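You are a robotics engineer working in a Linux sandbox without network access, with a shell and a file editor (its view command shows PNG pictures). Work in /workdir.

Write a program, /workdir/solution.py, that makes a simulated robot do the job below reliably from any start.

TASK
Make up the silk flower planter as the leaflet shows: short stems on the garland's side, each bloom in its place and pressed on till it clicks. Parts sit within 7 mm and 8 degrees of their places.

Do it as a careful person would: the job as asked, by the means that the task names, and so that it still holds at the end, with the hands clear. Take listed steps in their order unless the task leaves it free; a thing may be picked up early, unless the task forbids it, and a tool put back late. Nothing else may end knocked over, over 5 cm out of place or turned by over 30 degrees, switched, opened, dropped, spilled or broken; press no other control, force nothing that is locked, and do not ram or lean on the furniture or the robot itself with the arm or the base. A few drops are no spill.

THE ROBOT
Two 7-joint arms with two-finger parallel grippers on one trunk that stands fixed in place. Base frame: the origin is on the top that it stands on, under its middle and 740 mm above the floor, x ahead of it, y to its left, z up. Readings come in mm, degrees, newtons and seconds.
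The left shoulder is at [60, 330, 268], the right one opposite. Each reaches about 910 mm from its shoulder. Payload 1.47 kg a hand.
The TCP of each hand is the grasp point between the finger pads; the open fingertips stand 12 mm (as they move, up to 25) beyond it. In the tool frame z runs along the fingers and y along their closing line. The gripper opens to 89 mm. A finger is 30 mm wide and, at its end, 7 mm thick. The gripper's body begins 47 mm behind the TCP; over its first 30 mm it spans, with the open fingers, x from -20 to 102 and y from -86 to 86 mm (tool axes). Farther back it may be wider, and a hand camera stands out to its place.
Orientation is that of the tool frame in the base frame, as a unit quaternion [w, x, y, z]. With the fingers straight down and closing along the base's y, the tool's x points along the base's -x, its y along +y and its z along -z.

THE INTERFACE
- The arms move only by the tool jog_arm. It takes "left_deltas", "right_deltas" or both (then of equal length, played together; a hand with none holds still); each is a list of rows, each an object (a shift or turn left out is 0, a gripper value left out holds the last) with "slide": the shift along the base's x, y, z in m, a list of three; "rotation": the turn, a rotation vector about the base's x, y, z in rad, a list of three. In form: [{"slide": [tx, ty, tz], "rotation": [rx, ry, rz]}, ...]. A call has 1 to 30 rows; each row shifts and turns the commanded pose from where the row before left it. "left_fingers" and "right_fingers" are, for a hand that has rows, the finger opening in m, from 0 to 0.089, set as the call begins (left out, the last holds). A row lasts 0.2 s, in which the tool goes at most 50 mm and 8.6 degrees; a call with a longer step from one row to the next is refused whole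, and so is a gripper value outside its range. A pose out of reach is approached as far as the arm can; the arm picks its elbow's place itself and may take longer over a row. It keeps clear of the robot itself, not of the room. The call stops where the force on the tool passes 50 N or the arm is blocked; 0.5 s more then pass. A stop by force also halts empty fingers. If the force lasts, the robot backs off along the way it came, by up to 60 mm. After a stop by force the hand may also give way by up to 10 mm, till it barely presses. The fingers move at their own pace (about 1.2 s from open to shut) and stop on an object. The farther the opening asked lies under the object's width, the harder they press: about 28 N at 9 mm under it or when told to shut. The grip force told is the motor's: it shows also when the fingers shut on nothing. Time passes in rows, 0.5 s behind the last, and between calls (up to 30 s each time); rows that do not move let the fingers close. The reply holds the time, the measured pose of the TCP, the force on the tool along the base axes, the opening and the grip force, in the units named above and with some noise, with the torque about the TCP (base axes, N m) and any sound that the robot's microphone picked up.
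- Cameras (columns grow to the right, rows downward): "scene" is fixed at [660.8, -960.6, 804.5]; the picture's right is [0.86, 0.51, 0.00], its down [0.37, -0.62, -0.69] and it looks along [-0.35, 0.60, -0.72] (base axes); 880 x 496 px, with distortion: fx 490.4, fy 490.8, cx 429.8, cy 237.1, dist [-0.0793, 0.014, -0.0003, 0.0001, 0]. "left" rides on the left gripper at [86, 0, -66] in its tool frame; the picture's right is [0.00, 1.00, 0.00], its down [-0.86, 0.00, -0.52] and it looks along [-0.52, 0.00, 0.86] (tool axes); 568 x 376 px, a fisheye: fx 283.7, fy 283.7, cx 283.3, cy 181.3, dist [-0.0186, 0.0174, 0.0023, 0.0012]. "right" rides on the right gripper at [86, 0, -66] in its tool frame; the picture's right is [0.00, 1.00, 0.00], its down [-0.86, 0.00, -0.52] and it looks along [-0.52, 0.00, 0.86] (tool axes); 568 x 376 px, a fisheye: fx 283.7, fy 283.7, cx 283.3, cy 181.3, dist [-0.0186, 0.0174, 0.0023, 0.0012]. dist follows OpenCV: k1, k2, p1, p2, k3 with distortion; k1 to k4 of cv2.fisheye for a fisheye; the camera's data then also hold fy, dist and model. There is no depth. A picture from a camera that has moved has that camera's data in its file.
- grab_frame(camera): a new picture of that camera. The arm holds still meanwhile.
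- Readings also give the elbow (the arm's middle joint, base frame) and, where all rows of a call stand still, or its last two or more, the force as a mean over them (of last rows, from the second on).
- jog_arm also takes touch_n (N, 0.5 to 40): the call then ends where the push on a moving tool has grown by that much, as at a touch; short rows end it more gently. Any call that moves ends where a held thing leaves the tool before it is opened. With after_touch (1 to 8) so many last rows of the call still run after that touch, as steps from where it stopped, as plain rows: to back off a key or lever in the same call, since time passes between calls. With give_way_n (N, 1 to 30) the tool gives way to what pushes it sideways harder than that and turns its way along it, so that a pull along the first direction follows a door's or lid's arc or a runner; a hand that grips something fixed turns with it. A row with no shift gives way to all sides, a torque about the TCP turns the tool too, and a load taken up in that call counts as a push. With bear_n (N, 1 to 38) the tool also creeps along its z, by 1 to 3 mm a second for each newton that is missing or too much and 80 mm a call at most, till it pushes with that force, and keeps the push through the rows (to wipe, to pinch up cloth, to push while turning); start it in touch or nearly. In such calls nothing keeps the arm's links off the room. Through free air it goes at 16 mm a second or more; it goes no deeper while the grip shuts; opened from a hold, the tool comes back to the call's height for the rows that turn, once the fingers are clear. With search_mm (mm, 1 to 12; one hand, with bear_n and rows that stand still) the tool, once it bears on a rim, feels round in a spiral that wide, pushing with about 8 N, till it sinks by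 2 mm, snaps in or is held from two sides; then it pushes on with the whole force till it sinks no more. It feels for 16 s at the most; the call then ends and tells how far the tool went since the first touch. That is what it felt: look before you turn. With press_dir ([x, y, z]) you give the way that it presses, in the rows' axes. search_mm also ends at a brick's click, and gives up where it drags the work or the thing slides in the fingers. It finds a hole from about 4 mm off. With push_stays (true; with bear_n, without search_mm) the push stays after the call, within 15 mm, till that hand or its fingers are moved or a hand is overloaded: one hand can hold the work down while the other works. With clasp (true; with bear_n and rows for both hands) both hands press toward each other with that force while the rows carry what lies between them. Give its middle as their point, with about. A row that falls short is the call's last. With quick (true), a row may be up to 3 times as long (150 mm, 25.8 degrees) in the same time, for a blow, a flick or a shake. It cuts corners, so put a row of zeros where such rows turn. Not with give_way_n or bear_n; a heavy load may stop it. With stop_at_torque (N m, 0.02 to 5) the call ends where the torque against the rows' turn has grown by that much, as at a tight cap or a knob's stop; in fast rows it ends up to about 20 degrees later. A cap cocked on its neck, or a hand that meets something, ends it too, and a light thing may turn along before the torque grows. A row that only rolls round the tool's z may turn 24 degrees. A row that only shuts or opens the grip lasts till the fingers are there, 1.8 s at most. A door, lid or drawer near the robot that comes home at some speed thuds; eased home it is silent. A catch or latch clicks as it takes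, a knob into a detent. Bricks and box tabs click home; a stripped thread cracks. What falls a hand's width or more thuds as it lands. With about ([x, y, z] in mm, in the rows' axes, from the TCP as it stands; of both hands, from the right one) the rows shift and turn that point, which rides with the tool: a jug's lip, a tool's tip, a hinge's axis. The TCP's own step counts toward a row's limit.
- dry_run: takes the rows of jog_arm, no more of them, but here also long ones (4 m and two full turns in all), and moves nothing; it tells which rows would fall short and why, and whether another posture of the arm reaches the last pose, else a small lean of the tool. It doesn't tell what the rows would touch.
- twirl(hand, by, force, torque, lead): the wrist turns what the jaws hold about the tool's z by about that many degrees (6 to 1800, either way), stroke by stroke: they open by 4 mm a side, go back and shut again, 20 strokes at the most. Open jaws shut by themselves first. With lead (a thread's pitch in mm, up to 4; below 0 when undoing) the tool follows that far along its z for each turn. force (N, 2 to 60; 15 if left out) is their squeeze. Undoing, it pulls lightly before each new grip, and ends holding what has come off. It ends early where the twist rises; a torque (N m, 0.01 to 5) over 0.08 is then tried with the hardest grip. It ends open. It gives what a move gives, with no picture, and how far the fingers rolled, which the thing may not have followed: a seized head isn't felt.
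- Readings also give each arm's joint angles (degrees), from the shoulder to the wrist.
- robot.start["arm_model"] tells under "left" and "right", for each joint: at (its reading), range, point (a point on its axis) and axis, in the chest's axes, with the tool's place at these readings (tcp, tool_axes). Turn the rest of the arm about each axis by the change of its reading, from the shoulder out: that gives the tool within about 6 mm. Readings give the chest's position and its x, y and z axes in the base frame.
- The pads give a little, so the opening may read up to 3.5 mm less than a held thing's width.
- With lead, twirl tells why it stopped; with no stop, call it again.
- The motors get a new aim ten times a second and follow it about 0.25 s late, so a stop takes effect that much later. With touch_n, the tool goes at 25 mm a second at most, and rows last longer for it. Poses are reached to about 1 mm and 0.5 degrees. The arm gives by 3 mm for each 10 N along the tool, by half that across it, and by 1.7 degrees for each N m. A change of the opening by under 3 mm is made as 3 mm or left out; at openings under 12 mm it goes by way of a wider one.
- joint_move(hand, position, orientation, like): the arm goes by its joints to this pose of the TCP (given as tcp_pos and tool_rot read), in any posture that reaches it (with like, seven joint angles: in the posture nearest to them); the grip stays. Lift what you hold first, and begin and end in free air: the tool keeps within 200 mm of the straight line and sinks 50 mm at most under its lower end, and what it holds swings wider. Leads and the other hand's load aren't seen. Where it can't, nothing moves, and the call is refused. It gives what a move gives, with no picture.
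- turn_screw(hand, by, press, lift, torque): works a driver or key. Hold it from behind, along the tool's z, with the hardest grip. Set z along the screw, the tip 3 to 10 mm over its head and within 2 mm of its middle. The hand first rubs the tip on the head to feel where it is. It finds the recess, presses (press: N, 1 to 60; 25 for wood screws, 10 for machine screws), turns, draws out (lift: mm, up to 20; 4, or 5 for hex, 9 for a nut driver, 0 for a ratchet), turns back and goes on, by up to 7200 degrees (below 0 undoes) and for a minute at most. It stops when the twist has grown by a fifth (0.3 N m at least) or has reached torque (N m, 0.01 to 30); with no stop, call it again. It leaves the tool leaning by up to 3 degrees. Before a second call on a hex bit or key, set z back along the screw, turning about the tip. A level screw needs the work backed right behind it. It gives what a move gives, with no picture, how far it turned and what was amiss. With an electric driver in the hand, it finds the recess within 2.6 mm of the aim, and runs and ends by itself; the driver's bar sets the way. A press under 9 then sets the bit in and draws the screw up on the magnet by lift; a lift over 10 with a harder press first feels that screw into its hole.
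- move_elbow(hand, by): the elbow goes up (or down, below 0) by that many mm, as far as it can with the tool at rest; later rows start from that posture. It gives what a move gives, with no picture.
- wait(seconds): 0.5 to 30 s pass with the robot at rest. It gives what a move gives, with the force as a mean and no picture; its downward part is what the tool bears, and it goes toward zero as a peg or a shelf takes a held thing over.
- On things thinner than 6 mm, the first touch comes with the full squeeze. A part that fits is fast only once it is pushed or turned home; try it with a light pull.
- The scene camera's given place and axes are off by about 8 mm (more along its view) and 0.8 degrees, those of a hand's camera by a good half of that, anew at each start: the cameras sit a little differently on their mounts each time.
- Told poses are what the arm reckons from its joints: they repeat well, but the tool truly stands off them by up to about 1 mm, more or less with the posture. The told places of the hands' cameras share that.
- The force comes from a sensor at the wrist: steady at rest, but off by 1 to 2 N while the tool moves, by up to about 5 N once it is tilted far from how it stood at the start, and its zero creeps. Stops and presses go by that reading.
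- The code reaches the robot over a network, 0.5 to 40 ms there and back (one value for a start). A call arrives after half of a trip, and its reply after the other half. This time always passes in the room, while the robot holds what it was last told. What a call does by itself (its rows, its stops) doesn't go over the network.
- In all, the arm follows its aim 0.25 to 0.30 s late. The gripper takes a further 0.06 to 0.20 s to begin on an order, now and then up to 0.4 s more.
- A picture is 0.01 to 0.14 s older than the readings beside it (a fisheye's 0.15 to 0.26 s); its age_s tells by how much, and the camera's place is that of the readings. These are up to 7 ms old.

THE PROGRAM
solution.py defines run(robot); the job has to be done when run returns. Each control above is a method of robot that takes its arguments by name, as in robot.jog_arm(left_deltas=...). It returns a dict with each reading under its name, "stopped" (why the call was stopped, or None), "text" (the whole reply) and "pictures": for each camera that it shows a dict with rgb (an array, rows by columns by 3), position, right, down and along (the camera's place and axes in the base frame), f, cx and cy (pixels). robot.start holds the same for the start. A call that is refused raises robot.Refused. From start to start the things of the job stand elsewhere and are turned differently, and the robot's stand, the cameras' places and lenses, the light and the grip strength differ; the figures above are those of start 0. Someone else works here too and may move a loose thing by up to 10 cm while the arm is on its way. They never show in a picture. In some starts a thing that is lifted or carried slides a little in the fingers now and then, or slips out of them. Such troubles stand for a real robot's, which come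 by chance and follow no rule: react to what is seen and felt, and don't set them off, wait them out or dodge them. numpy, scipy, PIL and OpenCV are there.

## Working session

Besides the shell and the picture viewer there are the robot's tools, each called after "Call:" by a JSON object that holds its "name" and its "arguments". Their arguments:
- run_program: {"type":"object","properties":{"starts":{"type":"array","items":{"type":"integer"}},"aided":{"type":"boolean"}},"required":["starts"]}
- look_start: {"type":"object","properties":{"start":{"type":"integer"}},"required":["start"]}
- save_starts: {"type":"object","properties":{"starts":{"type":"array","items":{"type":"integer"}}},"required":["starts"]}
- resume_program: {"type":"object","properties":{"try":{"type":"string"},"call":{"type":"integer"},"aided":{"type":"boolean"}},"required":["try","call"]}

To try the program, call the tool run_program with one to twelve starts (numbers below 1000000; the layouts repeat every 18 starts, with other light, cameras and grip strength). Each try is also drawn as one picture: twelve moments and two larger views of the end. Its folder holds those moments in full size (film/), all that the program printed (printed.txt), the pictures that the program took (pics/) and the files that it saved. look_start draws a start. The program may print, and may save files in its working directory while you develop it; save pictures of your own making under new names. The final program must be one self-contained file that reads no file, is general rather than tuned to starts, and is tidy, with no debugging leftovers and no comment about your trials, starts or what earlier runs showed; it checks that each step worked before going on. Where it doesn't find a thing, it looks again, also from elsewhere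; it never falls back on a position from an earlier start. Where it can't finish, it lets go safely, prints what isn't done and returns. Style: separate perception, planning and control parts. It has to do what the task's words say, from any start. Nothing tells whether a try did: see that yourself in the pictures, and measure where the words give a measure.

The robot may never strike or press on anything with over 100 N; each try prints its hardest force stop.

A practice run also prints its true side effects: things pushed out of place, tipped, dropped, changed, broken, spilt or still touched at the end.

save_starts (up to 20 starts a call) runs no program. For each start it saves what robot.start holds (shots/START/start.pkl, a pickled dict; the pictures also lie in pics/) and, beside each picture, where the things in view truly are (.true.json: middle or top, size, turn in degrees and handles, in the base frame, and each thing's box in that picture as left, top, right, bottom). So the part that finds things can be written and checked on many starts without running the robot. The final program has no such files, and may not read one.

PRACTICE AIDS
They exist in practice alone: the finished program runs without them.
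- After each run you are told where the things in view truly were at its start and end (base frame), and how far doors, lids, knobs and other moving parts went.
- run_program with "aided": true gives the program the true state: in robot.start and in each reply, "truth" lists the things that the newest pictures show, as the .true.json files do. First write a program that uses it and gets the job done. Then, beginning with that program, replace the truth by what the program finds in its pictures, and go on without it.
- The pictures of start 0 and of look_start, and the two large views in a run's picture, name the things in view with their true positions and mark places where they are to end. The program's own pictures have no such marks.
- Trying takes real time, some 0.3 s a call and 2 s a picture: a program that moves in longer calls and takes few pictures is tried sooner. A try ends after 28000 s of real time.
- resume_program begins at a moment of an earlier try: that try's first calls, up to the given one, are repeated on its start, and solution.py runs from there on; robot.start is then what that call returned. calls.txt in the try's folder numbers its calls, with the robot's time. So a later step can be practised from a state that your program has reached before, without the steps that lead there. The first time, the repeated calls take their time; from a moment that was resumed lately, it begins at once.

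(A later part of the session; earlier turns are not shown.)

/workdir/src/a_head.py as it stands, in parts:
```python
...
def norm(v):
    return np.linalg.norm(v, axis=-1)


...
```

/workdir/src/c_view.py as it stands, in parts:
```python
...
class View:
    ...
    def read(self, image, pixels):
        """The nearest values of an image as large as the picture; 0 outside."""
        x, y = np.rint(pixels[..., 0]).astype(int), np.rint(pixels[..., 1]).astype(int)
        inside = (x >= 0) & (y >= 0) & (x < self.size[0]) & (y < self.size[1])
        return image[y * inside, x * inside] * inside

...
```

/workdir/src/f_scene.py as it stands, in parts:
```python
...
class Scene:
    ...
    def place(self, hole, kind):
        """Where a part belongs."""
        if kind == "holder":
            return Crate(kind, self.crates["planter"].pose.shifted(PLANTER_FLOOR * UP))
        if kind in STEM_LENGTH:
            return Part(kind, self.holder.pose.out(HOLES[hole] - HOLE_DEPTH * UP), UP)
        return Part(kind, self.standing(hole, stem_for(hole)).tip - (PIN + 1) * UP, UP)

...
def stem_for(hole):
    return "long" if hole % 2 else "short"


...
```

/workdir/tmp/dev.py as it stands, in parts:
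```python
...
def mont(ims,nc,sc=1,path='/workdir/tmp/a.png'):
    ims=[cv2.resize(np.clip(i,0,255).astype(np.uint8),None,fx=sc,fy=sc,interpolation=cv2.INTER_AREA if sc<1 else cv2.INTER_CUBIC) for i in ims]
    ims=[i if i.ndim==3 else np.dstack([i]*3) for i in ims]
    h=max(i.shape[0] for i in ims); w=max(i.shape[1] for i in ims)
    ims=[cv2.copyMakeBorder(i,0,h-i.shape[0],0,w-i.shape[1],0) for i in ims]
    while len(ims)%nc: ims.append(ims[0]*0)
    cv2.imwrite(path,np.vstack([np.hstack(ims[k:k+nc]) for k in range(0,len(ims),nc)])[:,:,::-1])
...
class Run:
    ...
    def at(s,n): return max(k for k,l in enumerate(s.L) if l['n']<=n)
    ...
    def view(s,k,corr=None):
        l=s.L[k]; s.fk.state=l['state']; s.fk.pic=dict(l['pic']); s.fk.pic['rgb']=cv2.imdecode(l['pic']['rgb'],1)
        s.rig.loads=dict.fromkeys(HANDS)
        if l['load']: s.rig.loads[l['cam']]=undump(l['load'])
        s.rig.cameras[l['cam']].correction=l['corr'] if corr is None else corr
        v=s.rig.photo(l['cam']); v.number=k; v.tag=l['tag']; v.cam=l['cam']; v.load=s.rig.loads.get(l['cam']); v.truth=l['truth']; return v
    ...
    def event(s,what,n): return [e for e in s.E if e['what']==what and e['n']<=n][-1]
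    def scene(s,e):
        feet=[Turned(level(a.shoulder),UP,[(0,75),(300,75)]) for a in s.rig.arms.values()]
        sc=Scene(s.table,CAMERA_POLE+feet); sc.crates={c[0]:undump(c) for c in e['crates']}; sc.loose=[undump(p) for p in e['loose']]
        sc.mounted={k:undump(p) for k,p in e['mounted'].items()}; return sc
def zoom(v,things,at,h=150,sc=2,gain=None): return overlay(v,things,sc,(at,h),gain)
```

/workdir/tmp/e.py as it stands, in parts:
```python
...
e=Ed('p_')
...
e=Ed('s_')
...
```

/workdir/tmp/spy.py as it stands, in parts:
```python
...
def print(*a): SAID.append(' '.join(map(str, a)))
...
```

Call:
{"name": "run_program", "arguments": {"starts": [18,19,21,23,25,26,29,30,32,33,34,35], "aided": true}}

```text
start 18: the program ran to its end; ended at 1703 s after 1068 calls; force stops 0; side effects: none; picture: runs/021_start18/film.png
truly, at the start (base frame, mm): garland planter middle [323.0, -425.0, 26.0], turned -132.0 degrees; stem holder middle [441.0, -217.0, 31.0], turned 149.0 degrees; short stem middle [164.0, -197.0, 12.0], turned -41.0 degrees; long stem middle [217.0, 60.0, 11.0], turned -24.0 degrees; short stem middle [182.0, -128.0, 66.0], turned -45.0 degrees; long stem middle [61.0, -202.0, 11.0], turned -40.0 degrees; short stem middle [269.0, -274.0, 12.0], turned -155.0 degrees; long stem middle [311.0, -34.0, 11.0], turned -87.0 degrees; silk bloom middle [551.0, -592.0, 20.0], turned -121.0 degrees; silk bloom middle [494.0, -547.0, 20.0], turned 102.0 degrees; silk bloom middle [702.0, -412.0, 20.0], turned -176.0 degrees; silk bloom middle [631.0, -378.0, 20.0], turned -142.0 degrees; silk bloom middle [531.0, -377.0, 30.0], turned -38.0 degrees; silk bloom middle [663.0, -575.0, 20.0], turned -35.0 degrees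; planter leaflet middle [550.0, -11.0, 133.0], turned -45.0 degrees; stem block middle [202.0, -103.0, 18.0], turned -45.0 degrees
truly, at the end (base frame, mm): garland planter middle [323.0, -425.0, 26.0], turned -132.0 degrees; stem holder middle [323.0, -425.0, 39.0], turned 47.0 degrees; short stem middle [164.0, -197.0, 12.0], turned -41.0 degrees; long stem middle [217.0, 60.0, 11.0], turned -24.0 degrees; short stem middle [182.0, -128.0, 66.0], turned -45.0 degrees; long stem middle [61.0, -202.0, 11.0], turned -40.0 degrees; short stem middle [269.0, -274.0, 12.0], turned -155.0 degrees; long stem middle [311.0, -34.0, 11.0], turned -88.0 degrees; silk bloom middle [551.0, -592.0, 20.0], turned -121.0 degrees; silk bloom middle [494.0, -547.0, 20.0], turned 102.0 degrees; silk bloom middle [702.0, -412.0, 20.0], turned -176.0 degrees; silk bloom middle [631.0, -378.0, 20.0], turned -142.0 degrees; silk bloom middle [531.0, -377.0, 30.0], turned -38.0 degrees; silk bloom middle [663.0, -575.0, 20.0], turned -35.0 degrees; open lipstick middle [-567.0, 581.0, 34.0], turned -45.0 degrees; stopper board middle [-573.0, 544.0, 8.0], turned -45.0 degrees
ble: no free place is found to look from. | Trouble: no free place is found to look from. | Trouble: no free place is found to look from. | Trouble: no free place is found to look from. | Trouble: no free place is found to look from. | Trouble: no free place is found to look from. | Trouble: no free place is found to look from. | Not done: long, long, long, short, short, short, red, white, red, yellow, purple, yellow

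start 19: the program ran to its end; ended at 1246 s after 821 calls; force stops 0; side effects: none; picture: runs/021_start19/film.png
truly, at the start (base frame, mm): garland planter middle [322.0, -246.0, 26.0], turned -46.0 degrees; stem holder middle [411.0, -211.0, 31.0], turned -45.0 degrees; short stem middle [396.0, -51.0, 12.0], turned 151.0 degrees; long stem middle [311.0, -36.0, 11.0], turned 70.0 degrees; long stem middle [138.0, -214.0, 11.0], turned -75.0 degrees; short stem middle [231.0, 16.0, 12.0], turned 129.0 degrees; long stem middle [296.0, 173.0, 14.0], turned -173.0 degrees; silk bloom middle [332.0, -389.0, 20.0], turned -20.0 degrees; silk bloom middle [621.0, -345.0, 20.0], turned -51.0 degrees; silk bloom middle [627.0, -542.0, 20.0], turned 14.0 degrees; silk bloom middle [497.0, -399.0, 30.0], turned -70.0 degrees; silk bloom middle [290.0, -327.0, 20.0], turned -129.0 degrees; silk bloom middle [441.0, -503.0, 20.0], turned -175.0 degrees; planter leaflet middle [549.0, 12.0, 133.0], turned -47.0 degrees; bloom board middle [545.0, -449.0, 12.0], turned -44.0 degrees; stem block middle [166.0, -67.0, 18.0], turned -45.0 degrees
truly, at the end (base frame, mm): garland planter middle [322.0, -246.0, 26.0], turned -46.0 degrees; stem holder middle [323.0, -247.0, 39.0], turned -46.0 degrees; short stem middle [301.0, -240.0, 87.0], turned 33.0 degrees; long stem middle [404.0, -314.0, 115.0], turned -139.0 degrees; short stem middle [241.0, -186.0, 87.0], turned -44.0 degrees; long stem middle [289.0, -195.0, 115.0], turned -104.0 degrees; short stem middle [357.0, -299.0, 87.0], turned 73.0 degrees; long stem middle [351.0, -247.0, 115.0], turned 79.0 degrees; silk bloom middle [237.0, -181.0, 160.0], turned -165.0 degrees; silk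 bloom middle [290.0, -190.0, 215.0], turned -111.0 degrees; silk bloom middle [297.0, -243.0, 160.0], turned -8.0 degrees; silk bloom middle [353.0, -253.0, 215.0], turned -49.0 degrees; silk bloom middle [356.0, -304.0, 160.0], turned -173.0 degrees; silk bloom middle [407.0, -311.0, 215.0], turned 177.0 degrees
Trouble: the right arm was stopped: stopped in row 3 (right hand): the held thing left the tool; the commanded pose is now the measured one. | Trouble: the long stem can't be brought to its place as it is held. | Trouble: the short stem can't be brought to its place as it is held. | The planter is made up.

start 21: the program ran to its end; ended at 1162 s after 802 calls; force stops 0; side effects: none; picture: runs/021_start21/film.png
truly, at the start (base frame, mm): garland planter middle [352.0, 277.0, 26.0], turned -136.0 degrees; stem holder middle [417.0, 191.0, 31.0], turned -135.0 degrees; short stem middle [723.0, 430.0, 12.0], turned -51.0 degrees; long stem middle [734.0, 297.0, 8.0], turned -93.0 degrees; short stem middle [577.0, 343.0, 12.0], turned -163.0 degrees; long stem middle [381.0, 486.0, 11.0], turned -19.0 degrees; short stem middle [447.0, 540.0, 12.0], turned 22.0 degrees; long stem middle [259.0, 384.0, 11.0], turned 8.0 degrees; silk bloom middle [169.0, 182.0, 20.0], turned -69.0 degrees; silk bloom middle [272.0, -26.0, 20.0], turned 175.0 degrees; silk bloom middle [301.0, 65.0, 20.0], turned -59.0 degrees; silk bloom middle [42.0, 109.0, 20.0], turned -81.0 degrees; silk bloom middle [462.0, 115.0, 20.0], turned 135.0 degrees; silk bloom middle [183.0, -90.0, 20.0], turned 159.0 degrees; planter leaflet middle [598.0, 35.0, 133.0], turned -137.0 degrees; bloom board middle [166.0, 67.0, 12.0], turned -135.0 degrees
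truly, at the end (base frame, mm): garland planter middle [351.0, 279.0, 26.0], turned -136.0 degrees; stem holder middle [350.0, 280.0, 39.0], turned -136.0 degrees; short stem middle [290.0, 244.0, 87.0], turned -142.0 degrees; long stem middle [287.0, 200.0, 115.0], turned 94.0 degrees; short stem middle [355.0, 302.0, 87.0], turned -81.0 degrees; long stem middle [344.0, 257.0, 115.0], turned 136.0 degrees; short stem middle [413.0, 360.0, 87.0], turned -103.0 degrees; long stem middle [404.0, 312.0, 115.0], turned 178.0 degrees; silk bloom middle [414.0, 365.0, 160.0], turned 83.0 degrees; silk bloom middle [410.0, 311.0, 215.0], turned -132.0 degrees; silk bloom middle [354.0, 309.0, 160.0], turned 88.0 degrees; silk bloom middle [350.0, 256.0, 215.0], turned -98.0 degrees; silk bloom middle [293.0, 247.0, 160.0], turned -171.0 degrees; silk bloom middle [290.0, 196.0, 215.0], turned -134.0 degrees
Trouble: the left arm was stopped: stopped in row 4 (left hand): the held thing left the tool; the commanded pose is now the measured one. | Trouble: the short stem does not stand at the bottom of hole 4. | The planter is made up.

start 23: the program ran to its end; ended at 1582 s after 1065 calls; force stops 0; side effects: none; picture: runs/021_start23/film.png
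truly, at the start (base frame, mm): garland planter middle [339.0, 269.0, 26.0], turned -135.0 degrees; stem holder middle [496.0, 221.0, 31.0], turned -142.0 degrees; short stem middle [365.0, 587.0, 12.0], turned -12.0 degrees; long stem middle [630.0, 420.0, 11.0], turned 49.0 degrees; short stem middle [620.0, 348.0, 12.0], turned 14.0 degrees; long stem middle [262.0, 378.0, 11.0], turned -135.0 degrees; short stem middle [411.0, 448.0, 12.0], turned -71.0 degrees; long stem middle [510.0, 365.0, 94.0], turned -135.0 degrees; silk bloom middle [194.0, -70.0, 20.0], turned 178.0 degrees; silk bloom middle [242.0, 68.0, 20.0], turned -70.0 degrees; silk bloom middle [378.0, 104.0, 20.0], turned -48.0 degrees; silk bloom middle [183.0, 359.0, 20.0], turned -97.0 degrees; silk bloom middle [81.0, -43.0, 20.0], turned -62.0 degrees; silk bloom middle [82.0, 137.0, 17.0], turned -149.0 degrees; planter leaflet middle [638.0, 58.0, 133.0], turned -125.0 degrees; bloom board middle [157.0, 96.0, 12.0], turned -135.0 degrees
truly, at the end (base frame, mm): garland planter middle [340.0, 268.0, 26.0], turned -135.0 degrees; stem holder middle [340.0, 266.0, 39.0], turned -135.0 degrees; short stem middle [346.0, 288.0, 87.0], turned -63.0 degrees; long stem middle [333.0, 240.0, 115.0], turned 171.0 degrees; short stem middle [402.0, 348.0, 87.0], turned -101.0 degrees; long stem middle [273.0, 182.0, 115.0], turned 154.0 degrees; short stem middle [286.0, 229.0, 87.0], turned -69.0 degrees; long stem middle [391.0, 302.0, 115.0], turned 169.0 degrees; silk bloom middle [194.0, -70.0, 20.0], turned 178.0 degrees; silk bloom middle [395.0, 302.0, 215.0], turned -21.0 degrees; silk bloom middle [378.0, 104.0, 20.0], turned -48.0 degrees; silk bloom middle [481.0, 171.0, 20.0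], turned -159.0 degrees; silk bloom middle [81.0, -43.0, 20.0], turned -62.0 degrees; silk bloom middle [82.0, 137.0, 17.0], turned -149.0 degrees
Trouble: the white bloom is no longer where it was seen. | Trouble: the white bloom does not click. | Trouble: the white bloom is not made out from close by. | Trouble: the white bloom does not click. | Trouble: the white bloom does not click. | Trouble: the white bloom does not click. | Trouble: the white bloom does not click. | Trouble: the white bloom does not click. | Not done: white, red, yellow, purple, yellow

start 25: the program ran to its end; ended at 1825 s after 1128 calls; force stops 0; side effects: none; picture: runs/021_start25/film.png
truly, at the start (base frame, mm): garland planter middle [339.0, 269.0, 26.0], turned -135.0 degrees; stem holder middle [381.0, 45.0, 31.0], turned -132.0 degrees; short stem middle [393.0, 519.0, 12.0], turned -85.0 degrees; long stem middle [466.0, 232.0, 11.0], turned 43.0 degrees; short stem middle [675.0, 281.0, 12.0], turned -69.0 degrees; long stem middle [404.0, 197.0, 11.0], turned 51.0 degrees; short stem middle [293.0, 370.0, 12.0], turned -146.0 degrees; long stem middle [472.0, 569.0, 11.0], turned 59.0 degrees; silk bloom middle [80.0, 158.0, 20.0], turned 125.0 degrees; silk bloom middle [211.0, 128.0, 30.0], turned -156.0 degrees; silk bloom middle [45.0, 86.0, 20.0], turned -74.0 degrees; silk bloom middle [164.0, 223.0, 20.0], turned -49.0 degrees; silk bloom middle [247.0, 287.0, 20.0], turned 76.0 degrees; silk bloom middle [148.0, -79.0, 20.0], turned -140.0 degrees; planter leaflet middle [634.0, 45.0, 133.0], turned -141.0 degrees; stem block middle [534.0, 435.0, 18.0], turned -135.0 degrees
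truly, at the end (base frame, mm): 
es not stand at the bottom of hole 4. | Trouble: no way is found to bring the short stem to its place. | Trouble: not found: short. | Trouble: no way is found to bring the short stem to its place. | Trouble: not found: short. | Trouble: the left arm was stopped on its way: stopped (left hand): the held thing left the tool; the commanded pose is now the measured one. | Not done: red, white, red, yellow, purple, yellow

start 26: the program ran to its end; ended at 910 s after 637 calls; force stops 0; side effects: none; picture: runs/021_start26/film.png
truly, at the start (base frame, mm): garland planter middle [368.0, -297.0, 26.0], turned -45.0 degrees; stem holder middle [448.0, -250.0, 31.0], turned 135.0 degrees; short stem middle [289.0, 4.0, 12.0], turned 16.0 degrees; long stem middle [195.0, 83.0, 11.0], turned -1.0 degrees; short stem middle [360.0, -75.0, 12.0], turned -45.0 degrees; long stem middle [248.0, -349.0, 8.0], turned -72.0 degrees; short stem middle [106.0, -223.0, 12.0], turned -63.0 degrees; long stem middle [518.0, -173.0, 11.0], turned -23.0 degrees; silk bloom middle [549.0, -602.0, 20.0], turned 162.0 degrees; silk bloom middle [491.0, -437.0, 30.0], turned 139.0 degrees; silk bloom middle [623.0, -530.0, 30.0], turned -148.0 degrees; silk bloom middle [327.0, -402.0, 17.0], turned 56.0 degrees; silk bloom middle [652.0, -392.0, 20.0], turned 142.0 degrees; silk bloom middle [619.0, -288.0, 20.0], turned -30.0 degrees; planter leaflet middle [573.0, 0.0, 133.0], turned -46.0 degrees; bloom board middle [580.0, -476.0, 12.0], turned -47.0 degrees
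truly, at the end (base frame, mm): garland planter middle [367.0, -298.0, 26.0], turned -45.0 degrees; stem holder middle [367.0, -298.0, 39.0], turned 135.0 degrees; short stem middle [401.0, -350.0, 87.0], turned 77.0 degrees; long stem middle [329.0, -245.0, 115.0], turned -150.0 degrees; short stem middle [341.0, -290.0, 87.0], turned 80.0 degrees; long stem middle [455.0, -356.0, 115.0], turned 86.0 degrees; short stem middle [285.0, -237.0, 87.0], turned -32.0 degrees; long stem middle [391.0, -305.0, 115.0], turned -120.0 degrees; silk bloom middle [398.0, -356.0, 160.0], turned -36.0 degrees; silk bloom middle [333.0, -243.0, 215.0], turned 163.0 degrees; silk bloom middle [340.0, -294.0, 160.0], turned 32.0 degrees; silk bloom middle [393.0, -302.0, 215.0], turned -10.0 degrees; silk bloom middle [281.0, -233.0, 160.0], turned 30.0 degrees; silk bloom middle [457.0, -360.0, 215.0], turned -117.0 degrees
The planter is made up.

start 29: the program ran to its end; ended at 924 s after 626 calls; force stops 0; side effects: none; picture: runs/021_start29/film.png
truly, at the start (base frame, mm): garland planter middle [393.0, -293.0, 26.0], turned -46.0 degrees; stem holder middle [451.0, -214.0, 31.0], turned -41.0 degrees; short stem middle [91.0, -205.0, 12.0], turned -75.0 degrees; long stem middle [187.0, 34.0, 11.0], turned -173.0 degrees; short stem middle [384.0, -32.0, 12.0], turned 54.0 degrees; long stem middle [234.0, -313.0, 11.0], turned -28.0 degrees; short stem middle [226.0, -172.0, 66.0], turned -45.0 degrees; long stem middle [253.0, -43.0, 11.0], turned 126.0 degrees; silk bloom middle [579.0, -624.0, 20.0], turned 15.0 degrees; silk bloom middle [580.0, -380.0, 20.0], turned 94.0 degrees; silk bloom middle [390.0, -465.0, 20.0], turned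 87.0 degrees; silk bloom middle [292.0, -403.0, 20.0], turned 168.0 degrees; silk bloom middle [677.0, -412.0, 20.0], turned 81.0 degrees; silk bloom middle [648.0, -544.0, 20.0], turned -123.0 degrees; planter leaflet middle [605.0, -36.0, 133.0], turned -45.0 degrees; stem block middle [202.0, -103.0, 18.0], turned -45.0 degrees
truly, at the end (base frame, mm): garland planter middle [394.0, -293.0, 26.0], turned -47.0 degrees; stem holder middle [393.0, -292.0, 39.0], turned -47.0 degrees; short stem middle [314.0, -226.0, 87.0], turned 1.0 degrees; long stem middle [356.0, -236.0, 114.0], turned -172.0 degrees; short stem middle [423.0, -345.0, 87.0], turned 107.0 degrees; long stem middle [472.0, -357.0, 115.0], turned 178.0 degrees; short stem middle [362.0, -287.0, 87.0], turned 176.0 degrees; long stem middle [414.0, -297.0, 115.0], turned -154.0 degrees; silk bloom middle [309.0, -226.0, 160.0], turned -95.0 degrees; silk bloom middle [477.0, -357.0, 215.0], turned 66.0 degrees; silk bloom middle [365.0, -287.0, 160.0], turned -31.0 degrees; silk bloom middle [417.0, -293.0, 215.0], turned -123.0 degrees; silk bloom middle [423.0, -350.0, 160.0], turned -151.0 degrees; silk bloom middle [357.0, -235.0, 215.0], turned -65.0 degrees
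The planter is made up.

start 30: the program ran to its end; ended at 1752 s after 1188 calls; force stops 0; side effects: none; picture: runs/021_start30/film.png
truly, at the start (base frame, mm): garland planter middle [343.0, 252.0, 26.0], turned -138.0 degrees; stem holder middle [425.0, 188.0, 31.0], turned -136.0 degrees; short stem middle [419.0, 556.0, 12.0], turned 134.0 degrees; long stem middle [597.0, 453.0, 94.0], turned -135.0 degrees; short stem middle [681.0, 527.0, 12.0], turned -15.0 degrees; long stem middle [616.0, 337.0, 8.0], turned -40.0 degrees; short stem middle [344.0, 410.0, 12.0], turned -171.0 degrees; long stem middle [649.0, 329.0, 13.0], turned 50.0 degrees; silk bloom middle [342.0, 18.0, 20.0], turned 142.0 degrees; silk bloom middle [209.0, 245.0, 20.0], turned -130.0 degrees; silk bloom middle [292.0, 62.0, 20.0], turned 131.0 degrees; silk bloom middle [249.0, -40.0, 20.0], turned 56.0 degrees; silk bloom middle [78.0, 124.0, 20.0], turned -2.0 degrees; silk bloom middle [121.0, 202.0, 20.0], turned 90.0 degrees; stem block middle [534.0, 435.0, 18.0], turned -135.0 degrees; planter leaflet middle [673.0, 108.0, 133.0], turned -146.0 degrees
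truly, at the end (base frame, mm): garland planter middle [344.0, 252.0, 26.0], turned -138.0 degrees; stem holder middle [344.0, 251.0, 39.0], turned -138.0 degrees; short stem middle [413.0, 330.0, 87.0], turned -63.0 degrees; long stem middle [402.0, 276.0, 115.0], turned -90.0 degrees; short stem middle [349.0, 273.0, 87.0], turned -96.0 degrees; long stem middle [279.0, 174.0, 115.0], turned 60.0 degrees; short stem middle [287.0, 217.0, 87.0], turned -82.0 degrees; long stem middle [336.0, 228.0, 115.0], turned 137.0 degrees; silk bloom middle [335.0, 66.0, 20.0], turned 22.0 degrees; silk bloom middle [402.0, 281.0, 215.0], turned 156.0 degrees; silk bloom middle [349.0, 277.0, 160.0], turned -64.0 degrees; silk bloom middle [339.0, 225.0, 215.0], turned 63.0 degrees; silk bloom middle [410.0, 335.0, 160.0], turned 112.0 degrees; silk bloom middle [277.0, 170.0, 215.0], turned 128.0 degrees
es not click. | Trouble: the yellow bloom is no longer where it was seen. | Trouble: the yellow bloom does not click. | Trouble: the yellow bloom does not click. | Trouble: no way is found to bring the yellow bloom to its place. | Trouble: the yellow bloom can't be brought to its place as it is held. | Trouble: the yellow bloom does not click. | Trouble: the stem in hole 4 is not where it was seen. | Not done: yellow

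start 32: the program ran to its end; ended at 1504 s after 1022 calls; force stops 0; side effects: none; picture: runs/021_start32/film.png
truly, at the start (base frame, mm): garland planter middle [389.0, -307.0, 26.0], turned 134.0 degrees; stem holder middle [384.0, -104.0, 31.0], turned -60.0 degrees; short stem middle [119.0, -159.0, 9.0], turned 66.0 degrees; long stem middle [18.0, -135.0, 8.0], turned 1.0 degrees; short stem middle [197.0, -390.0, 9.0], turned 155.0 degrees; long stem middle [204.0, 36.0, 11.0], turned 134.0 degrees; short stem middle [250.0, -441.0, 9.0], turned -131.0 degrees; long stem middle [525.0, -227.0, 11.0], turned -167.0 degrees; silk bloom middle [605.0, -636.0, 20.0], turned -89.0 degrees; silk bloom middle [554.0, -313.0, 20.0], turned 154.0 degrees; silk bloom middle [677.0, -414.0, 20.0], turned 78.0 degrees; silk bloom middle [696.0, -499.0, 20.0], turned -46.0 degrees; silk bloom middle [414.0, -465.0, 20.0], turned 61.0 degrees; silk bloom middle [513.0, -468.0, 30.0], turned 105.0 degrees; planter leaflet middle [544.0, 36.0, 133.0], turned -45.0 degrees; stem block middle [202.0, -103.0, 18.0], turned -45.0 degrees
truly, at the end (base frame, mm): 
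 go in. | Trouble: no way is found to bring the red bloom to its place. | Trouble: the red bloom does not click. | Trouble: the red bloom does not click. | Trouble: the right arm was stopped on its way: stopped (right hand): the held thing left the tool; the commanded pose is now the measured one. | Trouble: the red bloom does not click. | Trouble: the red bloom does not click. | Not done: red, yellow, purple, yellow

start 33: the program ran to its end; ended at 1084 s after 746 calls; force stops 0; side effects: none; picture: runs/021_start33/film.png
truly, at the start (base frame, mm): garland planter middle [331.0, 255.0, 26.0], turned -133.0 degrees; stem holder middle [417.0, 191.0, 31.0], turned -135.0 degrees; short stem middle [539.0, 306.0, 12.0], turned 80.0 degrees; long stem middle [601.0, 279.0, 11.0], turned -147.0 degrees; short stem middle [678.0, 452.0, 9.0], turned 135.0 degrees; long stem middle [646.0, 372.0, 8.0], turned 142.0 degrees; short stem middle [472.0, 556.0, 12.0], turned 31.0 degrees; long stem middle [305.0, 464.0, 11.0], turned -165.0 degrees; silk bloom middle [273.0, 69.0, 20.0], turned -15.0 degrees; silk bloom middle [260.0, -24.0, 20.0], turned 177.0 degrees; silk bloom middle [100.0, -70.0, 20.0], turned -70.0 degrees; silk bloom middle [33.0, 88.0, 20.0], turned -61.0 degrees; silk bloom middle [400.0, 69.0, 20.0], turned 68.0 degrees; silk bloom middle [174.0, 246.0, 20.0], turned -120.0 degrees; planter leaflet middle [580.0, 36.0, 133.0], turned -137.0 degrees; stem block middle [534.0, 435.0, 18.0], turned -135.0 degrees
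truly, at the end (base frame, mm): garland planter middle [330.0, 256.0, 26.0], turned -134.0 degrees; stem holder middle [329.0, 257.0, 39.0], turned -134.0 degrees; short stem middle [277.0, 219.0, 87.0], turned -36.0 degrees; long stem middle [381.0, 291.0, 115.0], turned 178.0 degrees; short stem middle [329.0, 279.0, 87.0], turned -122.0 degrees; long stem middle [321.0, 232.0, 115.0], turned 166.0 degrees; short stem middle [388.0, 340.0, 87.0], turned -123.0 degrees; long stem middle [272.0, 175.0, 114.0], turned 58.0 degrees; silk bloom middle [392.0, 345.0, 160.0], turned 107.0 degrees; silk bloom middle [388.0, 289.0, 215.0], turned -137.0 degrees; silk bloom middle [331.0, 283.0, 160.0], turned 127.0 degrees; silk bloom middle [325.0, 230.0, 215.0], turned -92.0 degrees; silk bloom middle [274.0, 222.0, 160.0], turned 148.0 degrees; silk bloom middle [271.0, 173.0, 215.0], turned -52.0 degrees
Trouble: the long stem does not stand at the bottom of hole 1. | Trouble: the short stem does not stand at the bottom of hole 4. | The planter is made up.

start 34: the program ran to its end; ended at 1386 s after 957 calls; force stops 0; side effects: none; picture: runs/021_start34/film.png
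truly, at the start (base frame, mm): garland planter middle [339.0, 269.0, 26.0], turned -135.0 degrees; stem holder middle [397.0, 185.0, 31.0], turned -134.0 degrees; short stem middle [278.0, 334.0, 12.0], turned 59.0 degrees; long stem middle [438.0, 553.0, 14.0], turned -122.0 degrees; short stem middle [373.0, 547.0, 9.0], turned 12.0 degrees; long stem middle [553.0, 409.0, 94.0], turned -135.0 degrees; short stem middle [529.0, 172.0, 12.0], turned 60.0 degrees; long stem middle [635.0, 329.0, 11.0], turned -170.0 degrees; silk bloom middle [216.0, 126.0, 30.0], turned -132.0 degrees; silk bloom middle [167.0, 226.0, 20.0], turned -55.0 degrees; silk bloom middle [297.0, 38.0, 20.0], turned 66.0 degrees; silk bloom middle [114.0, 148.0, 20.0], turned 129.0 degrees; silk bloom middle [187.0, -61.0, 20.0], turned 58.0 degrees; silk bloom middle [79.0, 81.0, 20.0], turned -78.0 degrees; planter leaflet middle [618.0, 27.0, 133.0], turned -140.0 degrees; stem block middle [534.0, 435.0, 18.0], turned -135.0 degrees
truly, at the end (base frame, mm): garland planter middle [340.0, 269.0, 26.0], turned -135.0 degrees; stem holder middle [339.0, 270.0, 39.0], turned -135.0 degrees; short stem middle [402.0, 351.0, 87.0], turned -89.0 degrees; long stem middle [399.0, 302.0, 115.0], turned 0.0 degrees; short stem middle [340.0, 293.0, 87.0], turned -123.0 degrees; long stem middle [275.0, 179.0, 114.0], turned -120.0 degrees; short stem middle [282.0, 240.0, 87.0], turned 111.0 degrees; long stem middle [332.0, 245.0, 115.0], turned 159.0 degrees; silk bloom middle [402.0, 355.0, 160.0], turned 4.0 degrees; silk bloom middle [278.0, 180.0, 215.0], turned 28.0 degrees; silk bloom middle [342.0, 299.0, 160.0], turned -147.0 degrees; silk bloom middle [336.0, 244.0, 215.0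], turned 152.0 degrees; silk bloom middle [283.0, 236.0, 160.0], turned 161.0 degrees; silk bloom middle [393.0, 300.0, 215.0], turned -80.0 degrees
easured one. | Trouble: the short stem does not stand at the bottom of hole 0. | Trouble: the right arm finds no free way. | Trouble: the fingers came to a stop 26 mm short of the short stem. | Trouble: the left hand came to a stop 64 mm from its aim. | Trouble: the left arm was stopped on its way: stopped (left hand): the held thing left the tool; the commanded pose is now the measured one. | The planter is made up.

start 35: the program ran to its end; ended at 1142 s after 784 calls; force stops 0; side effects: none; picture: runs/021_start35/film.png
truly, at the start (base frame, mm): garland planter middle [336.0, 252.0, 26.0], turned -132.0 degrees; stem holder middle [417.0, 191.0, 31.0], turned -135.0 degrees; short stem middle [335.0, 515.0, 12.0], turned 144.0 degrees; long stem middle [585.0, 322.0, 11.0], turned 174.0 degrees; short stem middle [628.0, 417.0, 12.0], turned 58.0 degrees; long stem middle [411.0, 575.0, 11.0], turned 44.0 degrees; short stem middle [215.0, 295.0, 12.0], turned 27.0 degrees; long stem middle [483.0, 147.0, 11.0], turned -103.0 degrees; silk bloom middle [129.0, 176.0, 20.0], turned -34.0 degrees; silk bloom middle [125.0, 77.0, 30.0], turned -132.0 degrees; silk bloom middle [235.0, 20.0, 17.0], turned 10.0 degrees; silk bloom middle [311.0, 1.0, 20.0], turned -72.0 degrees; silk bloom middle [385.0, 52.0, 20.0], turned 116.0 degrees; silk bloom middle [184.0, -65.0, 20.0], turned 123.0 degrees; planter leaflet middle [572.0, 36.0, 133.0], turned -135.0 degrees; stem block middle [534.0, 435.0, 18.0], turned -135.0 degrees
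truly, at the end (base frame, mm): garland planter middle [336.0, 252.0, 26.0], turned -133.0 degrees; stem holder middle [337.0, 253.0, 39.0], turned -134.0 degrees; short stem middle [287.0, 218.0, 87.0], turned -1.0 degrees; long stem middle [389.0, 287.0, 115.0], turned -178.0 degrees; short stem middle [341.0, 275.0, 87.0], turned -72.0 degrees; long stem middle [275.0, 167.0, 115.0], turned 143.0 degrees; short stem middle [398.0, 335.0, 87.0], turned -98.0 degrees; long stem middle [330.0, 231.0, 114.0], turned 142.0 degrees; silk bloom middle [282.0, 219.0, 160.0], turned 152.0 degrees; silk bloom middle [280.0, 163.0, 215.0], turned -140.0 degrees; silk bloom middle [338.0, 280.0, 160.0], turned 10.0 degrees; silk bloom middle [332.0, 230.0, 215.0], turned -124.0 degrees; silk bloom middle [398.0, 339.0, 160.0], turned 6.0 degrees; silk bloom middle [396.0, 286.0, 215.0], turned -176.0 degrees
Trouble: the short stem is no longer where it was seen. | Trouble: the right hand came to a stop 16 mm from its aim. | The planter is made up.
```

```bash
cd /workdir && for d in runs/021_start*; do echo "== $d"; grep "TROUBLE\|Traceback\|Error" $d/log.txt | sed "s/TROUBLE //; s/; the commanded pose is now the measured one//; s/'//g" | cut -c1-4,16-150 | uniq -f1 | head -12; done
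```

```text
== runs/021_start18
[197] no free place is found to look from [advance, refine_camera, calibrate, inspect]
== runs/021_start19
[134] the right arm was stopped: stopped in row 3 (right hand): the held thing left the tool [pick, withdraw, glide, feel]
[243] the long stem cant be brought to its place as it is held [run, run, advance, plant_stem, bring]
[440] the short stem cant be brought to its place as it is held [run, run, advance, plant_stem, bring]
== runs/021_start21
[360] the left arm was stopped: stopped in row 4 (left hand): the held thing left the tool [pick, withdraw, glide, feel]
[455] the short stem does not stand at the bottom of hole 4 [run, advance, plant_stem, check_stem]
== runs/021_start23
[403] the white bloom is no longer where it was seen [run, advance, pick, confirm]
[496] the white bloom does not click [run, run, advance, press_bloom, press]
[555] the white bloom is not made out from close by [advance, pick, restudy]
[638] the white bloom does not click [run, run, advance, press_bloom, press]
== runs/021_start25
[ 91] the left hand came to a stop 15 mm from its aim [advance, seat_holder, enter_planter, glide]
[315] the short stem is no longer where it was seen [run, advance, pick, confirm]
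[514] the short stem does not stand at the bottom of hole 4 [run, advance, plant_stem, check_stem]
[636] no way is found to bring the short stem to its place [run, run, advance, next_move]
[760] not found: short [_run_code, <module>, run, run, survey]
[893] no way is found to bring the short stem to its place [run, run, advance, next_move]
[1022] not found: short [_run_code, <module>, run, run, survey]
[1122] the left arm was stopped on its way: stopped (left hand): the held thing left the tool [inspect, travel, <genexpr>, _swing, _joint_m
== runs/021_start26
== runs/021_start29
== runs/021_start30
[459] the white bloom does not click [run, run, advance, press_bloom, press]
[682] the yellow bloom is no longer where it was seen [run, advance, pick, confirm]
[780] the yellow bloom does not click [run, run, advance, press_bloom, press]
[936] no way is found to bring the yellow bloom to its place [run, run, advance, next_move]
[1001] the yellow bloom cant be brought to its place as it is held [run, run, advance, press_bloom, bring]
[1109] the yellow bloom does not click [run, run, advance, press_bloom, press]
[1176] the stem in hole 4 is not where it was seen [run, advance, press_bloom, restudy_stem]
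== runs/021_start32
[176] the red bloom is no longer where it was seen [run, advance, pick, confirm]
[335] the long stem does not go in [run, advance, plant_stem, probe]
[657] no way is found to bring the red bloom to its place [run, run, advance, next_move]
[736] the red bloom does not click [run, run, advance, press_bloom, press]
[835] the right arm was stopped on its way: stopped (right hand): the held thing left the tool [sweep, travel, <genexpr>, _swing, _joint_mo
[916] the red bloom does not click [run, run, advance, press_bloom, press]
== runs/021_start33
[149] the long stem does not stand at the bottom of hole 1 [run, advance, plant_stem, check_stem]
[396] the short stem does not stand at the bottom of hole 4 [run, advance, plant_stem, check_stem]
== runs/021_start34
[130] the left arm was stopped: stopped in row 1 (left hand): the held thing left the tool [pick, withdraw, glide, feel]
[341] the short stem does not stand at the bottom of hole 0 [run, advance, plant_stem, check_stem]
[386] the right arm finds no free way [run, run, survey, sweep, travel]
[439] the fingers came to a stop 26 mm short of the short stem [advance, pick, grip]
[505] the left hand came to a stop 64 mm from its aim [run, advance, plant_stem, bring, glide]
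[528] the left arm was stopped on its way: stopped (left hand): the held thing left the tool [sweep, travel, <genexpr>, _swing, _joint_move
== runs/021_start35
[222] the short stem is no longer where it was seen [run, advance, pick, confirm]
[665] the right hand came to a stop 16 mm from its aim [inspect, travel, <genexpr>, _swing, glide]
```

```bash
cd /workdir && cat > tmp/seg.sh <<'E'
#!/bin/bash
awk -F'[][ ]+' -v a=$2 -v b=$3 '$2>=a && $2<=b' runs/$1/log.txt | grep -v " stock \|jog 1 .*\] w [0-9.]* [0-9.]*  $" | sed 's/ s c *[0-9]*\]/]/; s/: the force on the tool.*//; s/^\[ *\([0-9]*\) [^]]*\]/\1/' | cut -c1-${4:-170}
E
chmod +x tmp/seg.sh; tmp/seg.sh 021_start23 395 505; echo; tmp/seg.sh 021_start30 425 460; echo;  tmp/seg.sh 021_start30 670 785; echo; tmp/seg.sh 021_start32 650 740
```

```text
399 restudy white moved [-0.6  0.   0.7] err mid [-0.1 -0.1 -0.1] foot [-0.1 -0.1 -0.1] tip [-0.1 -0.1 -0.1] lean 0.0/0
403 TROUBLE the white bloom is no longer where it was seen ['run', 'advance', 'pick', 'confirm']
441 PLAN right white [210.2 251.1  13.2] -> [336.8 242.4 221. ] mount True cost 18+9+4 open 62
448 REFUSED joint_move it found no way there; nothing moved [ 77.  27.  -1.  98. -10.  46. -59.] [ 73.5  28.2   2.2  94.3  -2.   53.8 -33.8]
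449 REFUSED joint_move it found no way there; nothing moved [ 77.  27.  -1.  98. -10.  46. -59.] [ 72.9  27.6   3.6  96.7  -7.6  49.9 -45.2]
452 restudy white moved [ 0.1 -0.8 -1.2] err mid [  1.9  -4.  -13.2] foot [  6.4 -16.4 -48.3] tip [-2.6  8.4 21.8] lean 41.3/180
455 REFUSED joint_move it found no way there; nothing moved [ 84.  51.  -7.  66.  -1.  73. 149.] [ 82.9  45.3  -6.4  65.1  -1.1  77.5 126.7]
456 REFUSED joint_move it found no way there; nothing moved [ 84.  51.  -7.  66.  -1.  73. 149.] [ 84.2  47.8  -8.1  66.1   0.4  75.1 137.4]
460    jog 9 [210.9 248.3  24.7] F [0.4 0.6 0. ] w 62.1 0.0  
463 picked right white [210.3 250.3  12. ] -> [336.8 242.4 221. ] mount True cost 0+46+8 open 62 w 43.5
470 load dfoot [0. 0. 0.] dang 0.0 | err mid [ -5.6   2.9 -12.2] foot [-21.8   9.9 -45.3] tip [10.6 -4.  21. ] lean 9.2/132
470 stem 3 err mid [ 3.9 -1.2 -0.8] foot [ 4.  -1.1 -0.8] tip [ 3.9 -1.2 -0.8] lean 0.0/0
474 load dfoot [0. 0. 0.] dang 0.0 | err mid [ -3.2   3.9 -13.4] foot [-14.3  10.9 -48.5] tip [ 7.9 -3.  21.7] lean 0.1/139
474 stem 3 err mid [ 3.9 -1.  -0.5] foot [ 3.9 -0.9 -0.5] tip [ 3.9 -1.1 -0.5] lean 0.1/0
476    jog 9 [342.7 235.1 234. ] F [-0.6  0.8  0.6] w 43.5 27.3  
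496 TROUBLE the white bloom does not click ['run', 'run', 'advance', 'press_bloom', 'press']
503 dev 35 [ 65. -48.   0.  57.   0.  30.  96.] [82.1, -46.4, 8.0, 55.7, -35.3, 34.5, 112.1]

429    jog 9 [257.9 -41.5  33.8] F [-0.1  0.  -0.3] w 61.6 0.1  
432 picked left white [248.2 -39.9  26.3] -> [338.4 225.  220.9] mount True cost 0+4+5 open 62 w 44.0
439 load dfoot [-0.7  0.1 -0.5] dang 0.4 | err mid [-0.4 -0.3  0. ] foot [-1.5 -0.7  0.1] tip [ 0.7  0.2 -0. ] lean 9.1/8
439 stem 3 err mid [ 6.3 -5.9 -0.1] foot [ 1.7 -3.1  0.1] tip [10.8 -8.8 -0.2] lean 3.4/0
443 load dfoot [ 0.2  0.2 -0.2] dang 0.5 | err mid [-0.6  0.2  0.1] foot [-0.4  0.1  0.1] tip [-0.8  0.2  0.1] lean 0.8/1
443 stem 3 err mid [ 6.5 -5.1  3. ] foot [ 0.6 -3.5  3.2] tip [12.4 -6.8  2.8] lean 3.9/0
445    jog 9 [357.2 218.8 235. ] F [-0.3  0.1 -0.4] w 44.0 25.2  
459 TROUBLE the white bloom does not click ['run', 'run', 'advance', 'press_bloom', 'press']

678 restudy yellow moved [-0.6 -0.  -1.1] err mid [-0.6 -0.7 -0.2] foot [-0.6 -0.7 -0.2] tip [-0.6 -0.7 -0.2] lean 0.0/0
682 TROUBLE the yellow bloom is no longer where it was seen ['run', 'advance', 'pick', 'confirm']
723 PLAN right yellow [408.2 -28.7  11.1] -> [284.8 219.8 166.3] mount True cost 30+11+68 open 62
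733 restudy yellow moved [0.6 1.  3.5] err mid [  3.1  -4.  -10.5] foot [  9.5 -16.1 -45. ] tip [-3.4  8.1 24.1] lean 43.3/180
739    jog 9 [405.4 -31.4  33.1] F [ 0.4 -0.1  0. ] w 61.9 0.1  
742 picked right yellow [408.8 -27.7  14.6] -> [284.8 219.8 166.3] mount True cost 20+12+71 open 62 w 44.0
751 load dfoot [ 0.2  1.  -0.3] dang 1.5 | err mid [ 3.8  4.7 -9. ] foot [  8.8  -7.3 -38.4] tip [-1.2 16.7 20.4] lean 17.4/121
751 stem 4 err mid [-1.5  3.4  0.6] foot [-1.3  3.3  0.6] tip [-1.6  3.5  0.6] lean 0.2/0
756 load dfoot [1.3 0.2 1.2] dang 0.5 | err mid [  2.2  -0.6 -12.6] foot [-10.6  -3.7 -47.5] tip [15.1  2.4 22.3] lean 0.5/138
756 stem 4 err mid [-0.9  3.8  0.7] foot [-1.1  3.8  0.7] tip [-0.7  3.7  0.7] lean 0.2/0
758    jog 9 [276.5 230.9 183.2] F [ 0.4 -0.1 -0.2] w 44.0 21.8  
780 TROUBLE the yellow bloom does not click ['run', 'run', 'advance', 'press_bloom', 'press']

654    jog 1 [ 374.  -300.9  231.5] F [-2.5  0.8 21.4] w 43.9 23.1  ['heard: snap']
657 TROUBLE no way is found to bring the red bloom to its place ['run', 'run', 'advance', 'next_move']
695 PLAN right red [ 627.5 -357.5   12.7] -> [ 304.8 -241.7  220.9] mount True cost 30+7+7 open 62
703 restudy red moved [-1.3 -1.1  2. ] err mid [  2.6   1.6 -10.5] foot [ 12.5  10.8 -45.2] tip [-7.3 -7.5 24.3] lean 42.4/180
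709    jog 9 [ 626.8 -356.3   27.5] F [0.1 0.1 0.2] w 61.6 0.1  
712 picked right red [ 626.1 -358.6   14.7] -> [ 304.8 -241.7  220.9] mount True cost 0+7+5 open 62 w 44.5
719 load dfoot [0.2 0.2 0.2] dang 0.2 | err mid [-2.9 -6.2 -9.6] foot [ 10.3 -17.1 -42.7] tip [-16.1   4.8  23.6] lean 9.1/132
719 stem 5 err mid [ 4.4 -2.9 -0.3] foot [ 4.7 -2.9 -0.3] tip [ 4.1 -2.8 -0.3] lean 0.2/0
723 load dfoot [-0.8 -0.8 -0.9] dang 1.7 | err mid [-4.2 -3.7 -8.7] foot [  4.8 -12.6 -43.6] tip [-13.1   5.3  26.1] lean 2.2/138
723 stem 5 err mid [ 4.3 -2.8 -0.2] foot [ 4.5 -2.9 -0.2] tip [ 4.1 -2.8 -0.2] lean 0.1/0
725    jog 9 [ 313.6 -235.2  232.9] F [-1.7  0.5  0.2] w 44.5 22.6  
736 TROUBLE the red bloom does not click ['run', 'run', 'advance', 'press_bloom', 'press']
```

```bash
cd /workdir && tmp/seg.sh 021_start21 436 456 150; echo; tmp/seg.sh 021_start25 495 515 150; echo;  tmp/seg.sh 021_start33 130 150 150; echo; tmp/seg.sh 021_start33 378 397 150; echo; tmp/seg.sh 021_start34 322 342 150; cat > tmp/q.py <<'E'
exec(open('/workdir/tmp/dev.py').read())
ims=[]
for r,n in (('21',455),('25',514),('33',149),('33',396),('34',341)):
    R=Run('021_start'+r); k=R.at(n); e=R.event('check_stem',n); sc=R.scene(e); h=e['hole']; pl=sc.place(h,stem_for(h))
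    for j in (k-1,k):
        v=R.view(j); ims.append(zoom(v,[pl],pl.at(pl.length-45),h=150,sc=1.2))
    t=min([t for t in v.truth if t['name'].endswith('stem')],key=lambda t:norm(np.array(t['centre'])-pl.middle)); print(r,n,h,pl.middle,t['centre'],t['tilt'])
mont(ims[0::2]+ims[1::2],5)
E
python3 tmp/q.py
```

```text
437    jog 9 [292.2 266.1 119.8] F [-1.1  0.   0.8] w 8.0 28.1 stopped in row 6 (left hand)
440    jog 9 [289.8 273.  119.6] F [-0.9  0.2  1. ] w 8.0 27.9 stopped in row 7 (left hand)
443    jog 9 [294.5 268.7 120.1] F [-0.9  0.3  0.9] w 8.0 28.1 stopped in row 6 (left hand)
446    jog 9 [287.4 269.9 113. ] F [-0.9  0.1  0.1] w 8.0 28.2  
447    jog 7 [287.7 269.8 100.7] F [-0.9  0.1  0.4] w 8.0 27.5  
455 TROUBLE the short stem does not stand at the bottom of hole 4 ['run', 'advance', 'plant_stem', 'check_stem']

497 load dfoot [-0.2  0.3  0.3] dang 1.0 | err mid [-14.   -5.7 -10.1] foot [-53.2  37.7 -89.7] tip [ 25.1 -49.1  69.5] lean 49.1/129
497 holder err [ 0.4  0.4 -0.3] yaw 0.16 tilt 0.0/0
502 load dfoot [-0.2 -0.1  0.3] dang 0.6 | err mid [ -3.9   5.2 -18.8] foot [  -1.7    3.7 -142.8] tip [ -6.    6.7 105.2] lean 0.5/178
504    jog 9 [281.8 254.2 110.1] F [ 0.4 -0.4 -0.1] w 8.4 24.6  
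505    jog 7 [282.6 254.4 100.9] F [0.4 0.4 0. ] w 8.0 24.9  
514 TROUBLE the short stem does not stand at the bottom of hole 4 ['run', 'advance', 'plant_stem', 'check_stem']

133 load dfoot [ 0.5  0.6 -0.7] dang 0.6 | err mid [2.9 1.2 1.9] foot [ 10.  -17.    2.2] tip [-4.1 19.4  1.6] lean 40.3/40
133 holder err [-0.3  0.3  0. ] yaw -0.00 tilt 0.0/0
138 load dfoot [-0.2  0.1  1.3] dang 0.5 | err mid [ 3.4  0.3 -0.6] foot [ 0.9  0.2 -0.6] tip [ 5.8  0.4 -0.6] lean 0.6/1
140    jog 9 [406.9 290.9 165.9] F [ 0.4 -0.4  0.4] w 6.0 27.1  
141    jog 8 [407.3 290.5 128.3] F [ 0.1 -0.4  0.2] w 6.0 27.0  
149 TROUBLE the long stem does not stand at the bottom of hole 1 ['run', 'advance', 'plant_stem', 'check_stem']

379 load dfoot [ 0.3  0.8 -0.8] dang 1.1 | err mid [-1.7  1.   0.6] foot [15.1 21.6  1.2] tip [-18.5 -19.6   0. ] lean 64.6/64
379 holder err [0.1 0.2 0.4] yaw -0.15 tilt 0.0/0
384 load dfoot [-0.  -0.4  0.2] dang 0.1 | err mid [-0.3  3.8 -0.5] foot [-0.1  2.6 -0.5] tip [-0.5  4.9 -0.5] lean 0.1/1
386    jog 9 [273.2 242.1 109. ] F [ 0.3 -1.1  0.4] w 7.9 27.8  
387    jog 7 [273.1 241.9 100.8] F [ 0.4 -1.   0.2] w 7.9 28.0  
396 TROUBLE the short stem does not stand at the bottom of hole 4 ['run', 'advance', 'plant_stem', 'check_stem']

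322    jog 9 [401.5 371.2 120.6] F [-0.5  0.1  0.6] w 7.9 27.7 stopped in row 7 (left hand)
325    jog 8 [401.6 378.4 120.6] F [-0.1  0.3  0.4] w 7.9 27.8 stopped in row 7 (left hand)
328    jog 9 [404.5 373.  120.6] F [0.  0.1 0.6] w 7.9 27.7 stopped in row 7 (left hand)
331    jog 9 [398.9 375.9 114.4] F [ 2.1 -0.4  0.7] w 7.9 27.7  
332    jog 7 [398.2 376.1 101.6] F [3.4 0.  1.7] w 7.9 28.0  
341 TROUBLE the short stem does not stand at the bottom of hole 0 ['run', 'advance', 'plant_stem', 'check_stem']
21 455 4 [296.99 245.94  87.06] [290.0, 245.0, 87.0] 0
25 514 4 [284.63 235.05  86.71] [276.0, 220.0, 122.0] 162
33 149 1 [386.02 290.52 114.51] [382.0, 291.0, 115.0] 0
33 396 4 [275.75 223.1   87.4 ] [278.0, 218.0, 87.0] 1
34 341 0 [401.62 354.07  86.68] [402.0, 350.0, 87.0] 1
```

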